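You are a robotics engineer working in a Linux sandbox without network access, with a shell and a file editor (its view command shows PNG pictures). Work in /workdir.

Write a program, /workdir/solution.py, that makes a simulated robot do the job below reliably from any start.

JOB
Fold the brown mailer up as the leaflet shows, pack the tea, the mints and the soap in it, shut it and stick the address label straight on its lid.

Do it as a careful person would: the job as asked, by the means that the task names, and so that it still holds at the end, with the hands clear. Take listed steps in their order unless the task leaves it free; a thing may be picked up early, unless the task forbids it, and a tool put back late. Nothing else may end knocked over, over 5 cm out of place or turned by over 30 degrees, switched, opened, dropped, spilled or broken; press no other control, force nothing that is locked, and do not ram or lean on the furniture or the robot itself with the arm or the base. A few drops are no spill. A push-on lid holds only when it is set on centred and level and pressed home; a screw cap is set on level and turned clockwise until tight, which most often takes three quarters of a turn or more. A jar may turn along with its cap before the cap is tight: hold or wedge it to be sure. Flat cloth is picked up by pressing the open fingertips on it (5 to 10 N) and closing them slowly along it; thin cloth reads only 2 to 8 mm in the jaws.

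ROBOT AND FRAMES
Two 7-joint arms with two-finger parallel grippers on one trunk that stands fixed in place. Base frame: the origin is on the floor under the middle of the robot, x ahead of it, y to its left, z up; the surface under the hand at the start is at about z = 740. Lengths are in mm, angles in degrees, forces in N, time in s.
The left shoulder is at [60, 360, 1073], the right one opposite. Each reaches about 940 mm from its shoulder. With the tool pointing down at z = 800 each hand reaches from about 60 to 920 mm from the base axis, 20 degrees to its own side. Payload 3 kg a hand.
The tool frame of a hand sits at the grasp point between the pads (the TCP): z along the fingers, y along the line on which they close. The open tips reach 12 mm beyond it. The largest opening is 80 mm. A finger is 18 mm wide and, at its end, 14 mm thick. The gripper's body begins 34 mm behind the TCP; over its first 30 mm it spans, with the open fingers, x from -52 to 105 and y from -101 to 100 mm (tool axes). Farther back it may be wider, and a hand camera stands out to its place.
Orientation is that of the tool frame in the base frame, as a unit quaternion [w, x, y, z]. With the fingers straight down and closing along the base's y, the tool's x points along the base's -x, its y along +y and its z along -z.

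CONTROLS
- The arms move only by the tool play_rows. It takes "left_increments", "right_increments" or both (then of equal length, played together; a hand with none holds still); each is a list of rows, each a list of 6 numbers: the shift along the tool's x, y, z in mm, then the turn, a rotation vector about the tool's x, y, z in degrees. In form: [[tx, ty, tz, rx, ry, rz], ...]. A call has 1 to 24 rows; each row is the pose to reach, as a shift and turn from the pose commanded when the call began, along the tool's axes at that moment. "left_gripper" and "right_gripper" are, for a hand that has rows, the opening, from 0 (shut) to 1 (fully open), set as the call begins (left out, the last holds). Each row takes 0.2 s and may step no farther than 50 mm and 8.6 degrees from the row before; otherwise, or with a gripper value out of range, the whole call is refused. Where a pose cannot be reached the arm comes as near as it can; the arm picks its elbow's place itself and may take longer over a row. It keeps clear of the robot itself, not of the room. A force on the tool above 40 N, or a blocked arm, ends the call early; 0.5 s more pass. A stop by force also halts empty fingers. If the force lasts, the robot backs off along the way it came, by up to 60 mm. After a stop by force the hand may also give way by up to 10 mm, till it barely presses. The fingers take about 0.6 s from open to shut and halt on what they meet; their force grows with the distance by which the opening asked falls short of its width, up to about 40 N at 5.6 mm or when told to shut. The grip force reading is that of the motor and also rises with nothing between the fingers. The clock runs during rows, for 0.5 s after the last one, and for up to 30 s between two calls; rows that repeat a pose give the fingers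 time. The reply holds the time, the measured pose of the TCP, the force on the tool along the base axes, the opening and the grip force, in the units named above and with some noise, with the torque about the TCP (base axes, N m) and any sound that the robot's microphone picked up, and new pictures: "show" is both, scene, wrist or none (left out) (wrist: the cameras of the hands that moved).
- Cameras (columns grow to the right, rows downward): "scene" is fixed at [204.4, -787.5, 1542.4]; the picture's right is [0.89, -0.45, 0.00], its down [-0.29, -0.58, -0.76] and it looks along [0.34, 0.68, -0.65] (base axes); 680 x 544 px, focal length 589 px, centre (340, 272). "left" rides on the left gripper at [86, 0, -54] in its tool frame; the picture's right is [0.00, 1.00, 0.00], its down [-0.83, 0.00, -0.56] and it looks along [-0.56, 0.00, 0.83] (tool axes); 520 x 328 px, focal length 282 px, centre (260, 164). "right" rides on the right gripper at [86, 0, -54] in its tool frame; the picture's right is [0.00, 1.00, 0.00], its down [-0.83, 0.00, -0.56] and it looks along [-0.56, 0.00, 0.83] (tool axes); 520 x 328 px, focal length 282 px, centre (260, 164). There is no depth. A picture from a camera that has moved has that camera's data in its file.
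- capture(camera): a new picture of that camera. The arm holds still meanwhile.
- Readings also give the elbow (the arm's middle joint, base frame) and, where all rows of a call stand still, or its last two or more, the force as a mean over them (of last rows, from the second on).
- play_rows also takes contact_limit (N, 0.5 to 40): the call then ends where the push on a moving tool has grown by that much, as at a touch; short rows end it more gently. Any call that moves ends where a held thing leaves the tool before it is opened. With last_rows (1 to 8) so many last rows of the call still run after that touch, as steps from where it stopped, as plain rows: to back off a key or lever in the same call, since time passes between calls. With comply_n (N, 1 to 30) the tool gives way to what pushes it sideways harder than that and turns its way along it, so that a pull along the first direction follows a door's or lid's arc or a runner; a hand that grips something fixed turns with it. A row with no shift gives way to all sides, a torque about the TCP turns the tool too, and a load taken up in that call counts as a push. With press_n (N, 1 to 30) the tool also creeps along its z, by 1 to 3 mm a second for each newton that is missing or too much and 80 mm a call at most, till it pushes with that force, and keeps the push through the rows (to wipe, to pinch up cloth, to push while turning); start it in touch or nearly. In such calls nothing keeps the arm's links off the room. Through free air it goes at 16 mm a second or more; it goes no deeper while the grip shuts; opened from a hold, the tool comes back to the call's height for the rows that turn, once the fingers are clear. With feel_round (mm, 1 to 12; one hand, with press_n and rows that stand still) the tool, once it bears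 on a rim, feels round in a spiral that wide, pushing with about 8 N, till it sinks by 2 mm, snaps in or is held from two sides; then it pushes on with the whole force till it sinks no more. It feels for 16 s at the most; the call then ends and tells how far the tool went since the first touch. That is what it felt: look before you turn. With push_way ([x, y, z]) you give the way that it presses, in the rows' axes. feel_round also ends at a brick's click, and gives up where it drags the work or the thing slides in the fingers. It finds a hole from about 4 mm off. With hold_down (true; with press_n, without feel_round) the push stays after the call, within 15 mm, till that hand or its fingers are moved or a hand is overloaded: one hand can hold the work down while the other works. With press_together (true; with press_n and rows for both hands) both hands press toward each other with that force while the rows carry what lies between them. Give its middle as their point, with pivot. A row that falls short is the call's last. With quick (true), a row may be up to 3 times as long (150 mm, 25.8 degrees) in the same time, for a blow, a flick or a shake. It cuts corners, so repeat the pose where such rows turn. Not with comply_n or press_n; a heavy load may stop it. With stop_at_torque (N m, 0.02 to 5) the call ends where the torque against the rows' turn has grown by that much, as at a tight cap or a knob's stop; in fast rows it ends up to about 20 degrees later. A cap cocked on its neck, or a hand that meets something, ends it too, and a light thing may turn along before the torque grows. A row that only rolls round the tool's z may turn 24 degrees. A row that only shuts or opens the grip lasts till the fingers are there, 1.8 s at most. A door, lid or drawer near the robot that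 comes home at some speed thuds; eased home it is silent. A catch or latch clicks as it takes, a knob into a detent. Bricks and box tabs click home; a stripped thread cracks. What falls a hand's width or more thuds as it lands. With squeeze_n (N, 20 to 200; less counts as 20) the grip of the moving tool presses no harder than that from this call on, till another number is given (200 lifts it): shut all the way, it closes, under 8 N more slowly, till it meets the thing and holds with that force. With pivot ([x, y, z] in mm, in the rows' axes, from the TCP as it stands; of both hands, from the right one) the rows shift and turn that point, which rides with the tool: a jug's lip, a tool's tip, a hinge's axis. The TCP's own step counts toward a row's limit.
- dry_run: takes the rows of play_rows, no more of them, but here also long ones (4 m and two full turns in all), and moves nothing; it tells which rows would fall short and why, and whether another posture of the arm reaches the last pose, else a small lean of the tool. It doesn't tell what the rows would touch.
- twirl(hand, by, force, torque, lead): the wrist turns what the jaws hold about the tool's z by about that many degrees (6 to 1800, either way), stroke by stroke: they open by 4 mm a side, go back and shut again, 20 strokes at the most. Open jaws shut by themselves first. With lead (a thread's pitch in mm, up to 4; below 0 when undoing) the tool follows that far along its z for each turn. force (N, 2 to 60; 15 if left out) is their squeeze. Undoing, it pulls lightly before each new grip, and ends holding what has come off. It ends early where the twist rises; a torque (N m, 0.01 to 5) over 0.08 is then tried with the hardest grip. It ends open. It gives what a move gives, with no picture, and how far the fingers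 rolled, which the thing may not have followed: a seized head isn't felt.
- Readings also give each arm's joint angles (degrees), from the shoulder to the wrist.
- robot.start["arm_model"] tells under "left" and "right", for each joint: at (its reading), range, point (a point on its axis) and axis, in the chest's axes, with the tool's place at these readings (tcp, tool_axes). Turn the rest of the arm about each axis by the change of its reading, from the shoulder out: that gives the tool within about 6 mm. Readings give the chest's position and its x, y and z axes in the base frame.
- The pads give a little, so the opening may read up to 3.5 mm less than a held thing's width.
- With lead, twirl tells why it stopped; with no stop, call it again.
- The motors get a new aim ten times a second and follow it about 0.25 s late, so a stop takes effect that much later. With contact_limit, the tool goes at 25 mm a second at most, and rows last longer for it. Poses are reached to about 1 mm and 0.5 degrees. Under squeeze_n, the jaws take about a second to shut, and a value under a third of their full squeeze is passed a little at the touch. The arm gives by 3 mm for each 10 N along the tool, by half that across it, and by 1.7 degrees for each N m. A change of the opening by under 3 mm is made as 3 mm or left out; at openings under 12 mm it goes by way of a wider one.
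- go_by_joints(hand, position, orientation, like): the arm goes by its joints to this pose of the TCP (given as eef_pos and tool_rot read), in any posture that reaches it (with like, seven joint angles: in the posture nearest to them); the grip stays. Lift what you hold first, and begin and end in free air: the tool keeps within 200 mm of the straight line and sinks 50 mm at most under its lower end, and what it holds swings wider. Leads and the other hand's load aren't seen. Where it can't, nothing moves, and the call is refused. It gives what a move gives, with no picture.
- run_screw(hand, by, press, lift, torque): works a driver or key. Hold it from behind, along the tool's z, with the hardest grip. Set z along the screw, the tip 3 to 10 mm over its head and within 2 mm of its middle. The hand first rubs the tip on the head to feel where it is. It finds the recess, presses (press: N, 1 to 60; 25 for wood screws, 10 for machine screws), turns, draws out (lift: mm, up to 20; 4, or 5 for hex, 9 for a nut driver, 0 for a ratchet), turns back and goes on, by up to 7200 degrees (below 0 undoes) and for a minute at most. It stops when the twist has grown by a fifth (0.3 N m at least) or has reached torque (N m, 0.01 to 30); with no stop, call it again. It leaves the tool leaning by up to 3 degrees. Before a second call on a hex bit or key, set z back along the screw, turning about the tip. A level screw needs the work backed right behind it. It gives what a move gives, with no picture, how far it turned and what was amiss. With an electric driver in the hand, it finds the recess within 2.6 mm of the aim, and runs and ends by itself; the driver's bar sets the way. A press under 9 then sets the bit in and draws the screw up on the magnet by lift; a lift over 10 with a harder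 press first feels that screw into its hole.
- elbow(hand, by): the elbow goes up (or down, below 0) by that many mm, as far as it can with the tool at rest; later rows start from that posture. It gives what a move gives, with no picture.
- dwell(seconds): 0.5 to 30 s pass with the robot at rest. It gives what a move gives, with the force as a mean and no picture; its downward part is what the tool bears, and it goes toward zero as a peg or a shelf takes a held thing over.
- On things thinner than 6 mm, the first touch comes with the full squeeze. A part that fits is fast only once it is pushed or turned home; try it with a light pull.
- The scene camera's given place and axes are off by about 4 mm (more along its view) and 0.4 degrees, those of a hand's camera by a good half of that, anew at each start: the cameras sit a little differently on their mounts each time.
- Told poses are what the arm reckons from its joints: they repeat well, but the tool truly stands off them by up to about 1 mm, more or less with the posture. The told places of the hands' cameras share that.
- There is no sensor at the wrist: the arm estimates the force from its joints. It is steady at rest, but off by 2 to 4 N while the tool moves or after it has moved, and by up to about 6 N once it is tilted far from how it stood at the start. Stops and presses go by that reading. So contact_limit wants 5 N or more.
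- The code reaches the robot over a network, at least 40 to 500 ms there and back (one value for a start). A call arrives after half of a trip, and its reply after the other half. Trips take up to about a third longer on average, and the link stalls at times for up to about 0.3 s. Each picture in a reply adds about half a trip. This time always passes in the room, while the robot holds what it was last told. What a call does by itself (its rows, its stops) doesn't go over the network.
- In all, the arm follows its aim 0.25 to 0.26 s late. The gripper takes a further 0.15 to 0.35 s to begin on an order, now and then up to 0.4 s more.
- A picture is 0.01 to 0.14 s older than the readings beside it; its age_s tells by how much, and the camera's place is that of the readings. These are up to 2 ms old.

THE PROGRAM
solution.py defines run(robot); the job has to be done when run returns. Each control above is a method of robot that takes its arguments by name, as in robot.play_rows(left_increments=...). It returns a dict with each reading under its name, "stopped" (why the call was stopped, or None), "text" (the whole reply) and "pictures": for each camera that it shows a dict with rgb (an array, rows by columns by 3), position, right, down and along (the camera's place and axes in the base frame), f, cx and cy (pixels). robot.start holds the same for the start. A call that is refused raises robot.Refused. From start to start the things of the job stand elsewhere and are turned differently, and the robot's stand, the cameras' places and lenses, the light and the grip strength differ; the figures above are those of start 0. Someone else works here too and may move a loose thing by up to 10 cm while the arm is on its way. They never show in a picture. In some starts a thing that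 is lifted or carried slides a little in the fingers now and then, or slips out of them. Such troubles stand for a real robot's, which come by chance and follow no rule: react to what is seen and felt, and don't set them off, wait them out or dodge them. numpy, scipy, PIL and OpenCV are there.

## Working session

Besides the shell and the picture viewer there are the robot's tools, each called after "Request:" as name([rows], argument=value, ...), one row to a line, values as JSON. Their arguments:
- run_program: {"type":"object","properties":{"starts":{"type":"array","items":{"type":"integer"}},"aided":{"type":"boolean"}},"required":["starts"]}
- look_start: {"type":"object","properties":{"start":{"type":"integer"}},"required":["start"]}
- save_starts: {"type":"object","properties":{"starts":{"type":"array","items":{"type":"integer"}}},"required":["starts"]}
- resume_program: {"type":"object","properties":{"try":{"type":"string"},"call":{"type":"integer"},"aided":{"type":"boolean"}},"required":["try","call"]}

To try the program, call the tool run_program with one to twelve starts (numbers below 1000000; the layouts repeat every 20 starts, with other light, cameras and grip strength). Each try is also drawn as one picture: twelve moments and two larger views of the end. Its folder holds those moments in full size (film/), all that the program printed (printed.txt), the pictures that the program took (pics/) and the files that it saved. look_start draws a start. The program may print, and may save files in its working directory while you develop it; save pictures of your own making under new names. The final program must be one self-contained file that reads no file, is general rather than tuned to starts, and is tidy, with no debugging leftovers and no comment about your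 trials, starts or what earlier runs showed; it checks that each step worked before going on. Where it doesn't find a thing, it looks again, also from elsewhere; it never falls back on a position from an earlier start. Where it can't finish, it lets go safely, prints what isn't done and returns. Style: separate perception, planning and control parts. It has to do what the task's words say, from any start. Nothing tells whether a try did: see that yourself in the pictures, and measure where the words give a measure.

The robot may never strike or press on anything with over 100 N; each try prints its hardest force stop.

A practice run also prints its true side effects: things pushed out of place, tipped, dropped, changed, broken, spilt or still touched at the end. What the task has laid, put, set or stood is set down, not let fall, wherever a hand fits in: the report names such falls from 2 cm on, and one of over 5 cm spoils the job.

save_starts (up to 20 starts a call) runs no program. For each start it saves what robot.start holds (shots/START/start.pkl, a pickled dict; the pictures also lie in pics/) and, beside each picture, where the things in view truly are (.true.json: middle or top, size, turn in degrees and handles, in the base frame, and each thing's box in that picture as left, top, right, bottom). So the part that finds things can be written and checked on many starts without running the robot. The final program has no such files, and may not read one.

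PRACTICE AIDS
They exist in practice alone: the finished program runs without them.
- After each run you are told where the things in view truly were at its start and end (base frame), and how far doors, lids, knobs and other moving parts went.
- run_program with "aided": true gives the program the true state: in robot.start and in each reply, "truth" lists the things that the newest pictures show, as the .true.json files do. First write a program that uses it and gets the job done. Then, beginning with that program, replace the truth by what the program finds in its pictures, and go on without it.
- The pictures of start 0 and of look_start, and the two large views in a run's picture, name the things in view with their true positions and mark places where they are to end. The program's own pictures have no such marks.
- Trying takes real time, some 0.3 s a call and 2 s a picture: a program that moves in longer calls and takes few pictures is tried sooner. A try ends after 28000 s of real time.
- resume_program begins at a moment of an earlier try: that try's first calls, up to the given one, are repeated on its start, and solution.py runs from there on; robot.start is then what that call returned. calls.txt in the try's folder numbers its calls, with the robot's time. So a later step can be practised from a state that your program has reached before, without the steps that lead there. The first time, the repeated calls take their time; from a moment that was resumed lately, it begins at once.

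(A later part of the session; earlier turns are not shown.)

Request:
run_program(starts=[22,23,27,28,30,34,37,39], aided=true)

```text
start 22: the program ran to its end; ended at 1162 s after 528 calls; force stops 0; side effects: none; picture: runs/073_start22/film.png
truly, at the start (base frame, mm): brown mailer middle [358.0, -54.0, 741.0], turned -98.0 degrees; tea middle [476.0, 350.0, 750.0], turned 134.0 degrees; brown mailer inside top [362.0, -54.0, 743.0], turned -98.0 degrees; mints middle [364.0, 424.0, 749.0], turned -14.0 degrees; soap middle [320.0, 245.0, 750.0], turned -113.0 degrees; address label middle [428.0, -394.0, 815.0], turned -99.0 degrees; brown mailer left inner wall middle [386.0, 151.0, 741.0], turned to 0.0 degrees (shut 90.0, open 0.0); leaflet middle [787.0, -12.0, 873.0], turned -89.0 degrees; brown mailer left wall top middle [382.0, 117.0, 741.0], turned to 0.0 degrees (shut 90.0, open 0.0); brown mailer tuck flap middle [631.0, -91.0, 741.0], turned to -0.0 degrees (shut 90.0, open 0.0); brown mailer right lid wing middle [528.0, -194.0, 741.0], turned to 0.0 degrees (shut 90.0, open 0.0); brown mailer left back ear middle [467.0, 60.0, 741.0], turned to 0.0 degrees (shut 90.0, open 0.0); brown mailer lid middle [543.0, -79.0, 741.0], turned to -0.0 degrees (shut 90.0, open 0.0); brown mailer left outer wall middle [377.0, 81.0, 741.0], turned to 0.0 degrees (shut 90.0, open 0.0); brown mailer left lid wing middle [559.0, 36.0, 741.0], turned to 0.0 degrees (shut 90.0, open 0.0); brown mailer right back ear middle [432.0, -193.0, 741.0], turned to 0.0 degrees (shut 90.0, open 0.0)
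truly, at the end (base frame, mm): address label middle [564.0, 179.0, 806.0], turned -169.0 degrees; label feeder middle [468.0, -401.0, 777.0], turned -99.0 degrees; brown mailer back wall middle [532.0, 236.0, 774.0], turned to 90.7 degrees (shut 90.0, open 0.0); brown mailer lid middle [543.0, 176.0, 804.0], turned to 91.5 degrees (shut 90.0, open 0.0); brown mailer left wall top middle [445.0, 157.0, 807.0], turned to 88.2 degrees (shut 90.0, open 0.0); brown mailer right wall top middle [642.0, 194.0, 807.0], turned to 87.5 degrees (shut 90.0, open 0.0); brown mailer left lid wing middle [452.0, 160.0, 780.0], turned to 89.4 degrees (shut 90.0, open 0.0); brown mailer left inner wall middle [448.0, 158.0, 775.0], turned to 91.2 degrees (shut 90.0, open 0.0); brown mailer left outer wall middle [441.0, 157.0, 774.0], turned to 89.6 degrees (shut 90.0, open 0.0); brown mailer right lid wing middle [634.0, 193.0, 780.0], turned to 89.6 degrees (shut 90.0, open 0.0); brown mailer right inner wall middle [638.0, 193.0, 775.0], turned to 91.8 degrees (shut 90.0, open 0.0); brown mailer right outer wall middle [645.0, 194.0, 774.0], turned to 89.6 degrees (shut 90.0, open 0.0); brown mailer front wall middle [554.0, 115.0, 774.0], turned to 89.4 degrees (shut 90.0, open 0.0)
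truly, parts that move: brown mailer left inner wall turns from 90 (shut) to 0 (open) degrees: 0 at the start, 0 to 110.7 on the way, 91.2 at the end; brown mailer left wall top turns from 90 (shut) to 0 (open) degrees: 0 at the start, 0 to 99.2 on the way, 88.2 at the end; brown mailer tuck flap turns from 90 (shut) to 0 (open) degrees: -0 at the start, -0 to 101.2 on the way, 88.1 at the end; brown mailer right lid wing turns from 90 (shut) to 0 (open) degrees: 0 at the start, 0 to 165.7 on the way, 89.6 at the end; brown mailer left back ear turns from 90 (shut) to 0 (open) degrees: 0 at the start, 0 to 167.3 on the way, 89.6 at the end; brown mailer lid turns from 90 (shut) to 0 (open) degrees: -0 at the start, -0.6 to 91.5 on the way, 91.5 at the end; brown mailer left outer wall turns from 90 (shut) to 0 (open) degrees: 0 at the start, 0 to 90.4 on the way, 89.6 at the end; brown mailer left lid wing turns from 90 (shut) to 0 (open) degrees: 0 at the start, 0 to 165.1 on the way, 89.4 at the end

start 23: the program ran to its end; ended at 932 s after 455 calls; force stops 1, the hardest at 50 N; side effects: none; picture: runs/073_start23/film.png
truly, at the start (base frame, mm): brown mailer middle [328.0, 74.0, 741.0], turned -97.0 degrees; tea middle [454.0, 366.0, 750.0], turned 59.0 degrees; brown mailer inside top [332.0, 74.0, 743.0], turned -97.0 degrees; mints middle [534.0, 253.0, 749.0], turned -172.0 degrees; soap middle [303.0, 391.0, 750.0], turned 126.0 degrees; address label middle [615.0, -275.0, 815.0], turned -91.0 degrees; brown mailer right lid wing middle [501.0, -62.0, 741.0], turned to 0.0 degrees (shut 90.0, open 0.0); brown mailer right back ear middle [406.0, -63.0, 741.0], turned to 0.0 degrees (shut 90.0, open 0.0); brown mailer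 lid middle [513.0, 53.0, 741.0], turned to -0.0 degrees (shut 90.0, open 0.0); brown mailer back wall middle [422.0, 64.0, 741.0], turned to -0.0 degrees (shut 90.0, open 0.0); brown mailer tuck flap middle [602.0, 43.0, 741.0], turned to -0.0 degrees (shut 90.0, open 0.0); brown mailer right outer wall middle [313.0, -61.0, 741.0], turned to 0.0 degrees (shut 90.0, open 0.0); brown mailer right wall top middle [309.0, -96.0, 741.0], turned to 0.0 degrees (shut 90.0, open 0.0); brown mailer right inner wall middle [305.0, -131.0, 741.0], turned to 0.0 degrees (shut 90.0, open 0.0); brown mailer left lid wing middle [527.0, 169.0, 741.0], turned to 0.0 degrees (shut 90.0, open 0.0); brown mailer left back ear middle [435.0, 191.0, 741.0], turned to 0.0 degrees (shut 90.0, open 0.0)
truly, at the end (base frame, mm): brown mailer middle [395.0, -65.0, 788.0], turned -103.0 degrees; tea middle [449.0, 660.0, 750.0], turned 59.0 degrees; brown mailer inside top [399.0, -66.0, 786.0], turned -103.0 degrees; mints middle [600.0, 662.0, 749.0], turned -171.0 degrees; soap middle [303.0, 391.0, 750.0], turned 126.0 degrees; address label middle [615.0, -275.0, 815.0], turned -91.0 degrees; brown mailer right wall top middle [403.0, -216.0, 823.0], turned to 39.2 degrees (shut 90.0, open 0.0); brown mailer right inner wall middle [420.0, -189.0, 833.0], turned to 68.6 degrees (shut 90.0, open 0.0); brown mailer right front ear middle [367.0, -161.0, 858.0], turned to 90.6 degrees (shut 90.0, open 0.0); brown mailer right outer wall middle [386.0, -191.0, 804.0], turned to 50.1 degrees (shut 90.0, open 0.0); label feeder middle [655.0, -276.0, 777.0], turned -91.0 degrees; brown mailer left inner wall middle [486.0, 99.0, 834.0], turned to 1.0 degrees (shut 90.0, open 0.0); brown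 mailer right back ear middle [443.0, -178.0, 769.0], turned to 90.7 degrees (shut 90.0, open 0.0); brown mailer right lid wing middle [532.0, -215.0, 742.0], turned to 0.7 degrees (shut 90.0, open 0.0); brown mailer left wall top middle [463.0, 78.0, 818.0], turned to 1.2 degrees (shut 90.0, open 0.0); brown mailer front wall middle [363.0, -58.0, 866.0], turned to 54.2 degrees (shut 90.0, open 0.0)
truly, parts that move: brown mailer right lid wing turns from 90 (shut) to 0 (open) degrees: 0 at the start, 0 to 0.7 on the way, 0.7 at the end; brown mailer right back ear turns from 90 (shut) to 0 (open) degrees: 0 at the start, 0 to 168.8 on the way, 90.7 at the end; brown mailer lid turns from 90 (shut) to 0 (open) degrees: -0 at the start, -0 to 5.5 on the way, 0.2 at the end; brown mailer back wall turns from 90 (shut) to 0 (open) degrees: -0 at the start, -0 to 90.5 on the way, 49 at the end; brown mailer tuck flap turns from 90 (shut) to 0 (open) degrees: -0 at the start, -0 to -0 on the way, 0 at the end; brown mailer right outer wall turns from 90 (shut) to 0 (open) degrees: 0 at the start, 0 to 90.4 on the way, 50.1 at the end; brown mailer right wall top turns from 90 (shut) to 0 (open) degrees: 0 at the start, 0 to 74.9 on the way, 39.2 at the end; brown mailer right inner wall turns from 90 (shut) to 0 (open) degrees: 0 at the start, 0 to 119.3 on the way, 68.6 at the end
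fold 4 of the ears: no place found at which the arms can do the next step
raise the walls: left hand out of reach, approached as far as the arm can: row 23 (row 23: the arm is stretched; short by 8.0 mm and 1.0 degrees)
raise the walls: stopped in row 3 (left hand): the force on the tool passed its limit at 50 N (the readings are from after the stop); the commanded pose is now the measured one
not done: raise the walls
not done: lock the second side wall
not done: fold 2 of the wings
not done: set the box upright
not done: pack the tea, mints, soap
not done: shut the lid
not done: take the label
not done: stick the label on

start 27: the program ran to its end; ended at 678 s after 321 calls; force stops 0; side effects: none; picture: runs/073_start27/film.png
truly, at the start (base frame, mm): brown mailer middle [577.0, -140.0, 741.0], turned -2.0 degrees; tea middle [679.0, 250.0, 750.0], turned 70.0 degrees; brown mailer inside top [577.0, -136.0, 743.0], turned -2.0 degrees; mints middle [443.0, 245.0, 749.0], turned -30.0 degrees; soap middle [630.0, 344.0, 750.0], turned -92.0 degrees; address label middle [530.0, -432.0, 815.0], turned -109.0 degrees; brown mailer tuck flap middle [588.0, 135.0, 741.0], turned to -0.0 degrees (shut 90.0, open 0.0); brown mailer front wall middle [573.0, -234.0, 741.0], turned to 0.0 degrees (shut 90.0, open 0.0); brown mailer left front ear middle [446.0, -227.0, 741.0], turned to -0.0 degrees (shut 90.0, open 0.0); label feeder middle [569.0, -445.0, 777.0], turned -109.0 degrees; brown mailer lid middle [585.0, 46.0, 741.0], turned to -0.0 degrees (shut 90.0, open 0.0); brown mailer left lid wing middle [469.0, 52.0, 741.0], turned to 0.0 degrees (shut 90.0, open 0.0); brown mailer left outer wall middle [441.0, -134.0, 741.0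], turned to -0.0 degrees (shut 90.0, open 0.0); brown mailer right front ear middle [701.0, -238.0, 741.0], turned to -0.0 degrees (shut 90.0, open 0.0); brown mailer left wall top middle [405.0, -133.0, 741.0], turned to -0.0 degrees (shut 90.0, open 0.0); brown mailer right lid wing middle [701.0, 42.0, 741.0], turned to 0.0 degrees (shut 90.0, open 0.0)
truly, at the end (base frame, mm): brown mailer middle [574.0, -86.0, 741.0], turned 106.0 degrees; tea middle [679.0, 250.0, 750.0], turned 70.0 degrees; brown mailer inside top [570.0, -87.0, 743.0], turned 106.0 degrees; mints middle [450.0, 510.0, 749.0], turned -31.0 degrees; soap middle [630.0, 344.0, 750.0], turned -92.0 degrees; address label middle [530.0, -432.0, 815.0], turned -109.0 degrees; brown mailer left lid wing middle [461.0, -239.0, 830.0], turned to 1.2 degrees (shut 90.0, open 0.0); brown mailer tuck flap middle [368.0, -145.0, 891.0], turned to -0.0 degrees (shut 90.0, open 0.0); label feeder middle [569.0, -445.0, 777.0], turned -109.0 degrees; brown mailer left inner wall middle [608.0, -207.0, 807.0], turned to 70.9 degrees (shut 90.0, open 0.0); brown mailer left back ear middle [540.0, -201.0, 783.0], turned to 86.0 degrees (shut 90.0, open 0.0); brown mailer left wall top middle [616.0, -233.0, 787.0], turned to 37.0 degrees (shut 90.0, open 0.0); brown mailer lid middle [429.0, -127.0, 829.0], turned to -0.7 degrees (shut 90.0, open 0.0); brown mailer left outer wall middle [609.0, -209.0, 763.0], turned to 40.7 degrees (shut 90.0, open 0.0); brown mailer left front ear middle [657.0, -166.0, 783.0], turned to 89.9 degrees (shut 90.0, open 0.0)
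truly, parts that move: brown mailer tuck flap turns from 90 (shut) to 0 (open) degrees: -0 at the start, -0 to -0 on the way, -0 at the end; brown mailer front wall turns from 90 (shut) to 0 (open) degrees: 0 at the start, -2.6 to 92.2 on the way, 53.4 at the end; brown mailer left front ear turns from 90 (shut) to 0 (open) degrees: -0 at the start, -0 to 166.2 on the way, 89.9 at the end; brown mailer lid turns from 90 (shut) to 0 (open) degrees: -0 at the start, -2 to 1.4 on the way, -0.7 at the end; brown mailer left lid wing turns from 90 (shut) to 0 (open) degrees: 0 at the start, 0 to 1.3 on the way, 1.2 at the end; brown mailer left outer wall turns from 90 (shut) to 0 (open) degrees: -0 at the start, -0 to 90.5 on the way, 40.7 at the end; brown mailer right front ear turns from 90 (shut) to 0 (open) degrees: -0 at the start, -0 to 168 on the way, 89.5 at the end; brown mailer left wall top turns from 90 (shut) to 0 (open) degrees: -0 at the start, -0 to 68.6 on the way, 37 at the end
raise the walls: the walls have not come up
raise the walls: the mailer is not to be made out
not done: raise the walls
not done: lock the second side wall
not done: fold 2 of the wings
not done: set the box upright
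not done: pack the tea, mints, soap
not done: shut the lid
not done: take the label
not done: stick the label on

start 28: the program ran to its end; ended at 924 s after 475 calls; force stops 0; side effects: none; picture: runs/073_start28/film.png
truly, at the start (base frame, mm): brown mailer middle [438.0, 134.0, 741.0], turned -173.0 degrees; tea middle [473.0, 412.0, 750.0], turned -166.0 degrees; brown mailer inside top [439.0, 130.0, 743.0], turned -173.0 degrees; mints middle [323.0, 460.0, 749.0], turned -17.0 degrees; soap middle [373.0, 314.0, 750.0], turned -35.0 degrees; address label middle [363.0, -315.0, 815.0], turned -54.0 degrees; brown mailer left back ear middle [576.0, 57.0, 741.0], turned to 0.0 degrees (shut 90.0, open 0.0); brown mailer left lid wing middle [577.0, -38.0, 741.0], turned to 0.0 degrees (shut 90.0, open 0.0); brown mailer back wall middle [450.0, 40.0, 741.0], turned to -0.0 degrees (shut 90.0, open 0.0); brown mailer left outer wall middle [573.0, 150.0, 741.0], turned to 0.0 degrees (shut 90.0, open 0.0); brown mailer lid middle [461.0, -51.0, 741.0], turned to -0.0 degrees (shut 90.0, open 0.0); brown mailer left wall top middle [609.0, 155.0, 741.0], turned to 0.0 degrees (shut 90.0, open 0.0); brown mailer left inner wall middle [644.0, 159.0, 741.0], turned to 0.0 degrees (shut 90.0, open 0.0); brown mailer tuck flap middle [472.0, -139.0, 741.0], turned to -0.0 degrees (shut 90.0, open 0.0); brown mailer left front ear middle [553.0, 241.0, 741.0], turned to -0.0 degrees (shut 90.0, open 0.0); brown mailer front wall middle [427.0, 227.0, 741.0], turned to 0.0 degrees (shut 90.0, open 0.0)
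truly, at the end (base frame, mm): address label middle [363.0, -315.0, 815.0], turned -54.0 degrees; label feeder middle [396.0, -291.0, 777.0], turned -54.0 degrees; brown mailer front wall middle [516.0, 123.0, 774.0], turned to 89.2 degrees (shut 90.0, open 0.0)
truly, parts that move: brown mailer left back ear turns from 90 (shut) to 0 (open) degrees: 0 at the start, 0 to 168.7 on the way, 89.6 at the end; brown mailer left lid wing turns from 90 (shut) to 0 (open) degrees: 0 at the start, 0 to 166.2 on the way, 89.1 at the end; brown mailer back wall turns from 90 (shut) to 0 (open) degrees: -0 at the start, -0 to 91.2 on the way, 91.2 at the end; brown mailer left outer wall turns from 90 (shut) to 0 (open) degrees: 0 at the start, 0 to 90.4 on the way, 89.6 at the end; brown mailer lid turns from 90 (shut) to 0 (open) degrees: -0 at the start, -0.9 to 91.1 on the way, 91.1 at the end; brown mailer left wall top turns from 90 (shut) to 0 (open) degrees: 0 at the start, 0 to 99.3 on the way, 89.5 at the end; brown mailer left inner wall turns from 90 (shut) to 0 (open) degrees: 0 at the start, 0 to 111.2 on the way, 89.9 at the end; brown mailer tuck flap turns from 90 (shut) to 0 (open) degrees: -0 at the start, -0 to 101.2 on the way, 88.6 at the end
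take the label: no place found at which the arms can do the next step
take the label: no place found at which the arms can do the next step
take the label: no place found at which the arms can do the next step
not done: take the label
not done: stick the label on

start 30: the program ran to its end; ended at 1210 s after 554 calls; force stops 1, the hardest at 64 N; side effects: none; picture: runs/073_start30/film.png
truly, at the start (base frame, mm): brown mailer middle [345.0, 65.0, 741.0], turned -68.0 degrees; tea middle [357.0, 426.0, 750.0], turned 84.0 degrees; brown mailer inside top [348.0, 67.0, 743.0], turned -68.0 degrees; mints middle [606.0, 312.0, 749.0], turned -145.0 degrees; soap middle [491.0, 452.0, 750.0], turned 38.0 degrees; address label middle [453.0, -325.0, 815.0], turned -69.0 degrees; brown mailer right lid wing middle [562.0, 28.0, 741.0], turned to 0.0 degrees (shut 90.0, open 0.0); leaflet middle [790.0, 157.0, 873.0], turned -100.0 degrees; brown mailer right back ear middle [478.0, -18.0, 741.0], turned to 0.0 degrees (shut 90.0, open 0.0); brown mailer lid middle [517.0, 135.0, 741.0], turned to -0.0 degrees (shut 90.0, open 0.0); brown mailer tuck flap middle [600.0, 168.0, 741.0], turned to -0.0 degrees (shut 90.0, open 0.0); brown mailer back wall middle [432.0, 100.0, 741.0], turned to -0.0 degrees (shut 90.0, open 0.0); brown mailer right wall top middle [409.0, -94.0, 741.0], turned to 0.0 degrees (shut 90.0, open 0.0); brown mailer right inner wall middle [422.0, -127.0, 741.0], turned to 0.0 degrees (shut 90.0, open 0.0); brown mailer right outer wall middle [396.0, -61.0, 741.0], turned to 0.0 degrees (shut 90.0, open 0.0); brown mailer left lid wing middle [474.0, 243.0, 741.0], turned to 0.0 degrees (shut 90.0, open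 0.0)
truly, at the end (base frame, mm): address label middle [539.0, -7.0, 806.0], turned 170.0 degrees; label feeder middle [491.0, -311.0, 777.0], turned -69.0 degrees
truly, parts that move: brown mailer right lid wing turns from 90 (shut) to 0 (open) degrees: 0 at the start, 0 to 165.6 on the way, 89.7 at the end; brown mailer right back ear turns from 90 (shut) to 0 (open) degrees: 0 at the start, 0 to 168.7 on the way, 89.6 at the end; brown mailer lid turns from 90 (shut) to 0 (open) degrees: -0 at the start, -0.7 to 91.5 on the way, 91.5 at the end; brown mailer tuck flap turns from 90 (shut) to 0 (open) degrees: -0 at the start, -0 to 101.5 on the way, 88.1 at the end; brown mailer back wall turns from 90 (shut) to 0 (open) degrees: -0 at the start, -0 to 91.2 on the way, 90.7 at the end; brown mailer right wall top turns from 90 (shut) to 0 (open) degrees: 0 at the start, 0 to 88.9 on the way, 84.6 at the end; brown mailer right inner wall turns from 90 (shut) to 0 (open) degrees: 0 at the start, 0 to 113 on the way, 94.8 at the end; brown mailer right outer wall turns from 90 (shut) to 0 (open) degrees: 0 at the start, 0 to 90.4 on the way, 89.6 at the end
fold 2 of the ears: stopped in row 5 (left hand): the held thing left the tool; the commanded pose is now the measured one
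fold 2 of the wings: stopped (right hand): the force on the tool passed its limit at 64 N (the readings are from after the stop); the commanded pose is now the measured one
stick the label on: the label is lost
stick the label on: the label is lost
not done: stick the label on

start 34: the program ran to its end; ended at 972 s after 422 calls; force stops 0; side effects: none; picture: runs/073_start34/film.png
truly, at the start (base frame, mm): brown mailer middle [410.0, -25.0, 741.0], turned -49.0 degrees; tea middle [355.0, 259.0, 750.0], turned 60.0 degrees; brown mailer inside top [413.0, -22.0, 743.0], turned -49.0 degrees; mints middle [601.0, 302.0, 749.0], turned 69.0 degrees; soap middle [342.0, 359.0, 750.0], turned -35.0 degrees; address label middle [574.0, -381.0, 815.0], turned -80.0 degrees; brown mailer right back ear middle [563.0, -61.0, 741.0], turned to 0.0 degrees (shut 90.0, open 0.0); brown mailer right outer wall middle [498.0, -128.0, 741.0], turned to 0.0 degrees (shut 90.0, open 0.0); brown mailer right wall top middle [522.0, -155.0, 741.0], turned to 0.0 degrees (shut 90.0, open 0.0); brown mailer right inner wall middle [545.0, -182.0, 741.0], turned to 0.0 degrees (shut 90.0, open 0.0); brown mailer right lid wing middle [628.0, 9.0, 741.0], turned to 0.0 degrees (shut 90.0, open 0.0); brown mailer right front ear middle [422.0, -182.0, 741.0], turned to -0.0 degrees (shut 90.0, open 0.0); brown mailer left lid wing middle [477.0, 185.0, 741.0], turned to 0.0 degrees (shut 90.0, open 0.0); brown mailer back wall middle [482.0, 37.0, 741.0], turned to -0.0 degrees (shut 90.0, open 0.0); brown mailer lid middle [552.0, 97.0, 741.0], turned to -0.0 degrees (shut 90.0, open 0.0); brown mailer front wall middle [339.0, -86.0, 741.0], turned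 to 0.0 degrees (shut 90.0, open 0.0)
truly, at the end (base frame, mm): brown mailer middle [486.0, 140.0, 741.0], turned -71.0 degrees; tea middle [464.0, 186.0, 753.0], turned 18.0 degrees; brown mailer inside top [490.0, 141.0, 743.0], turned -71.0 degrees; mints middle [550.0, 609.0, 749.0], turned 68.0 degrees; soap middle [477.0, 632.0, 750.0], turned -35.0 degrees; address label middle [574.0, -381.0, 815.0], turned -80.0 degrees; brown mailer tuck flap middle [544.0, 160.0, 955.0], turned to 0.2 degrees (shut 90.0, open 0.0); brown mailer left lid wing middle [491.0, 238.0, 867.0], turned to 90.4 degrees (shut 90.0, open 0.0); brown mailer lid middle [544.0, 160.0, 866.0], turned to -0.3 degrees (shut 90.0, open 0.0); brown mailer left wall top middle [453.0, 234.0, 807.0], turned to 88.9 degrees (shut 90.0, open 0.0); label feeder middle [614.0, -374.0, 777.0], turned -80.0 degrees; brown mailer left outer wall middle [452.0, 237.0, 774.0], turned to 89.6 degrees (shut 90.0, open 0.0); brown mailer left inner wall middle [455.0, 231.0, 775.0], turned to 90.4 degrees (shut 90.0, open 0.0); brown mailer right lid wing middle [551.0, 65.0, 867.0], turned to 90.2 degrees (shut 90.0, open 0.0); brown mailer back wall middle [544.0, 160.0, 774.0], turned to 90.3 degrees (shut 90.0, open 0.0); brown mailer front wall middle [429.0, 119.0, 774.0], turned to 90.8 degrees (shut 90.0, open 0.0)
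truly, parts that move: brown mailer right back ear turns from 90 (shut) to 0 (open) degrees: 0 at the start, 0 to 166.6 on the way, 89.6 at the end; brown mailer right outer wall turns from 90 (shut) to 0 (open) degrees: 0 at the start, -0.9 to 90.5 on the way, 89.7 at the end; brown mailer right wall top turns from 90 (shut) to 0 (open) degrees: 0 at the start, 0 to 99.2 on the way, 79 at the end; brown mailer right inner wall turns from 90 (shut) to 0 (open) degrees: 0 at the start, 0 to 107.9 on the way, 100.3 at the end; brown mailer right lid wing turns from 90 (shut) to 0 (open) degrees: 0 at the start, 0 to 165.3 on the way, 90.2 at the end; brown mailer right front ear turns from 90 (shut) to 0 (open) degrees: -0 at the start, -0 to 167.4 on the way, 89.6 at the end; brown mailer left lid wing turns from 90 (shut) to 0 (open) degrees: 0 at the start, 0 to 165.6 on the way, 90.4 at the end; brown mailer back wall turns from 90 (shut) to 0 (open) degrees: -0 at the start, -0 to 91 on the way, 90.3 at the end
pack the mints, soap: stopped in row 7 (left hand): the force on the tool changed by as much as was asked; the commanded pose now lies on the row's line, as far along as the tool got
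pack the mints, soap: stopped in row 7 (left hand): the force on the tool changed by as much as was asked; the commanded pose now lies on the row's line, as far along as the tool got
pack the mints, soap: stopped in row 7 (left hand): the force on the tool changed by as much as was asked; the commanded pose now lies on the row's line, as far along as the tool got
not done: pack the mints, soap
not done: shut the lid
not done: take the label
not done: stick the label on

start 37: the program ran to its end; ended at 789 s after 421 calls; force stops 0; side effects: none; picture: runs/073_start37/film.png
truly, at the start (base frame, mm): brown mailer middle [558.0, 52.0, 741.0], turned -154.0 degrees; tea middle [604.0, 303.0, 750.0], turned -15.0 degrees; brown mailer inside top [559.0, 48.0, 743.0], turned -154.0 degrees; mints middle [441.0, 345.0, 749.0], turned 57.0 degrees; soap middle [467.0, 258.0, 750.0], turned -15.0 degrees; address label middle [467.0, -412.0, 815.0], turned -104.0 degrees; brown mailer lid middle [640.0, -115.0, 741.0], turned to -0.0 degrees (shut 90.0, open 0.0); brown mailer right lid wing middle [536.0, -168.0, 741.0], turned to 0.0 degrees (shut 90.0, open 0.0); brown mailer tuck flap middle [679.0, -195.0, 741.0], turned to -0.0 degrees (shut 90.0, open 0.0); brown mailer back wall middle [599.0, -33.0, 741.0], turned to -0.0 degrees (shut 90.0, open 0.0); brown mailer left front ear middle [631.0, 191.0, 741.0], turned to -0.0 degrees (shut 90.0, open 0.0); brown mailer right back ear middle [484.0, -88.0, 741.0], turned to 0.0 degrees (shut 90.0, open 0.0); brown mailer left lid wing middle [745.0, -65.0, 741.0], turned to 0.0 degrees (shut 90.0, open 0.0); brown mailer front wall middle [516.0, 136.0, 741.0], turned to 0.0 degrees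 (shut 90.0, open 0.0); brown mailer left back ear middle [713.0, 25.0, 741.0], turned to 0.0 degrees (shut 90.0, open 0.0); brown mailer right outer wall middle [436.0, -8.0, 741.0], turned to 0.0 degrees (shut 90.0, open 0.0)
truly, at the end (base frame, mm): brown mailer middle [363.0, -13.0, 786.0], turned -65.0 degrees; tea middle [604.0, 303.0, 750.0], turned -15.0 degrees; brown mailer inside top [366.0, -11.0, 784.0], turned -65.0 degrees; mints middle [441.0, 345.0, 749.0], turned 57.0 degrees; address label middle [467.0, -412.0, 815.0], turned -104.0 degrees; label feeder middle [506.0, -422.0, 777.0], turned -104.0 degrees; brown mailer right front ear middle [396.0, -108.0, 856.0], turned to 89.8 degrees (shut 90.0, open 0.0); brown mailer right wall top middle [459.0, -127.0, 823.0], turned to 36.2 degrees (shut 90.0, open 0.0); brown mailer right inner wall middle [457.0, -96.0, 834.0], turned to 70.6 degrees (shut 90.0, open 0.0); brown mailer left inner wall middle [351.0, 119.0, 830.0], turned to 65.1 degrees (shut 90.0, open 0.0); brown mailer right outer wall middle [432.0, -117.0, 803.0], turned to 50.5 degrees (shut 90.0, open 0.0); brown mailer left wall top middle [327.0, 139.0, 818.0], turned to 47.4 degrees (shut 90.0, open 0.0); brown mailer left lid wing middle [465.0, 164.0, 742.0], turned to 0.2 degrees (shut 90.0, open 0.0); brown mailer left front ear middle [310.0, 73.0, 856.0], turned to 90.0 degrees (shut 90.0, open 0.0)
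truly, parts that move: brown mailer lid turns from 90 (shut) to 0 (open) degrees: -0 at the start, -1.1 to 2.4 on the way, -0.9 at the end; brown mailer right lid wing turns from 90 (shut) to 0 (open) degrees: 0 at the start, 0 to 0.3 on the way, 0.3 at the end; brown mailer tuck flap turns from 90 (shut) to 0 (open) degrees: -0 at the start, -0 to 0.2 on the way, 0.2 at the end; brown mailer back wall turns from 90 (shut) to 0 (open) degrees: -0 at the start, -0 to 90.3 on the way, 46.4 at the end; brown mailer left front ear turns from 90 (shut) to 0 (open) degrees: -0 at the start, -0 to 168.8 on the way, 90 at the end; brown mailer right back ear turns from 90 (shut) to 0 (open) degrees: 0 at the start, 0 to 167.6 on the way, 90 at the end; brown mailer left lid wing turns from 90 (shut) to 0 (open) degrees: 0 at the start, 0 to 0.2 on the way, 0.2 at the end; brown mailer front wall turns from 90 (shut) to 0 (open) degrees: 0 at the start, -2.7 to 92.2 on the way, 53.9 at the end
raise the walls: the mailer is not to be made out
not done: raise the walls
not done: lock the second side wall
not done: fold 2 of the wings
not done: set the box upright
not done: pack the tea, mints, soap
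not done: shut the lid
not done: take the label
not done: stick the label on

start 39: the program ran to its end; ended at 736 s after 372 calls; force stops 0; side effects: none; picture: runs/073_start39/film.png
truly, at the start (base frame, mm): brown mailer middle [535.0, -46.0, 741.0], turned -116.0 degrees; tea middle [669.0, 298.0, 750.0], turned -90.0 degrees; brown mailer inside top [539.0, -48.0, 743.0], turned -116.0 degrees; mints middle [578.0, 339.0, 749.0], turned -113.0 degrees; soap middle [475.0, 239.0, 750.0], turned 70.0 degrees; brown mailer lid middle [702.0, -128.0, 741.0], turned to -0.0 degrees (shut 90.0, open 0.0); brown mailer back wall middle [620.0, -87.0, 741.0], turned to -0.0 degrees (shut 90.0, open 0.0); brown mailer right lid wing middle [652.0, -233.0, 741.0], turned to 0.0 degrees (shut 90.0, open 0.0); brown mailer right back ear middle [562.0, -201.0, 741.0], turned to 0.0 degrees (shut 90.0, open 0.0); brown mailer tuck flap middle [782.0, -167.0, 741.0], turned to -0.0 degrees (shut 90.0, open 0.0); brown mailer left lid wing middle [754.0, -24.0, 741.0], turned to 0.0 degrees (shut 90.0, open 0.0); brown mailer left inner wall middle [626.0, 140.0, 741.0], turned to 0.0 degrees (shut 90.0, open 0.0); brown mailer left back ear middle [674.0, 28.0, 741.0], turned to 0.0 degrees (shut 90.0, open 0.0); brown mailer left front ear middle [508.0, 109.0, 741.0], turned to -0.0 degrees (shut 90.0, open 0.0); brown mailer right outer wall middle [475.0, -168.0, 741.0], turned to 0.0 degrees (shut 90.0, open 0.0); brown mailer left wall top middle [611.0, 108.0, 741.0], turned to 0.0 degrees (shut 90.0, open 0.0)
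truly, at the end (base frame, mm): brown mailer middle [379.0, 13.0, 788.0], turned -110.0 degrees; tea middle [669.0, 298.0, 750.0], turned -90.0 degrees; brown mailer inside top [383.0, 12.0, 786.0], turned -110.0 degrees; mints middle [578.0, 339.0, 749.0], turned -113.0 degrees; soap middle [480.0, 629.0, 750.0], turned 70.0 degrees; address label middle [499.0, -409.0, 815.0], turned -92.0 degrees; label feeder middle [540.0, -411.0, 777.0], turned -92.0 degrees; brown mailer left front ear middle [408.0, 110.0, 858.0], turned to 87.9 degrees (shut 90.0, open 0.0); brown mailer left wall top middle [467.0, 135.0, 823.0], turned to 38.9 degrees (shut 90.0, open 0.0); brown mailer left inner wall middle [468.0, 103.0, 833.0], turned to 68.1 degrees (shut 90.0, open 0.0); brown mailer right inner wall middle [328.0, -181.0, 804.0], turned to -0.1 degrees (shut 90.0, open 0.0); brown mailer left outer wall middle [440.0, 123.0, 804.0], turned to 50.7 degrees (shut 90.0, open 0.0); brown mailer right front ear middle [339.0, -79.0, 859.0], turned to 89.7 degrees (shut 90.0, open 0.0); brown mailer right wall top middle [323.0, -149.0, 791.0], turned to 35.0 degrees (shut 90.0, open 0.0); brown mailer right lid wing middle [496.0, -153.0, 742.0], turned to 0.1 degrees (shut 90.0, open 0.0)
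truly, parts that move: brown mailer lid turns from 90 (shut) to 0 (open) degrees: -0 at the start, -0 to 2.5 on the way, 0.3 at the end; brown mailer back wall turns from 90 (shut) to 0 (open) degrees: -0 at the start, -0 to 91.8 on the way, 48.8 at the end; brown mailer right lid wing turns from 90 (shut) to 0 (open) degrees: 0 at the start, 0 to 0.1 on the way, 0.1 at the end; brown mailer right back ear turns from 90 (shut) to 0 (open) degrees: 0 at the start, 0 to 167.5 on the way, 89.8 at the end; brown mailer tuck flap turns from 90 (shut) to 0 (open) degrees: -0 at the start, -0 to 0.1 on the way, 0.1 at the end; brown mailer left lid wing turns from 90 (shut) to 0 (open) degrees: 0 at the start, 0 to 0.2 on the way, 0.2 at the end; brown mailer left inner wall turns from 90 (shut) to 0 (open) degrees: 0 at the start, 0 to 120.6 on the way, 68.1 at the end; brown mailer left back ear turns from 90 (shut) to 0 (open) degrees: 0 at the start, 0 to 168.3 on the way, 90 at the end
raise the walls: the walls are not to be made out
not done: raise the walls
not done: lock the second side wall
not done: fold 2 of the wings
not done: set the box upright
not done: pack the tea, mints, soap
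not done: shut the lid
not done: take the label
not done: stick the label on
```

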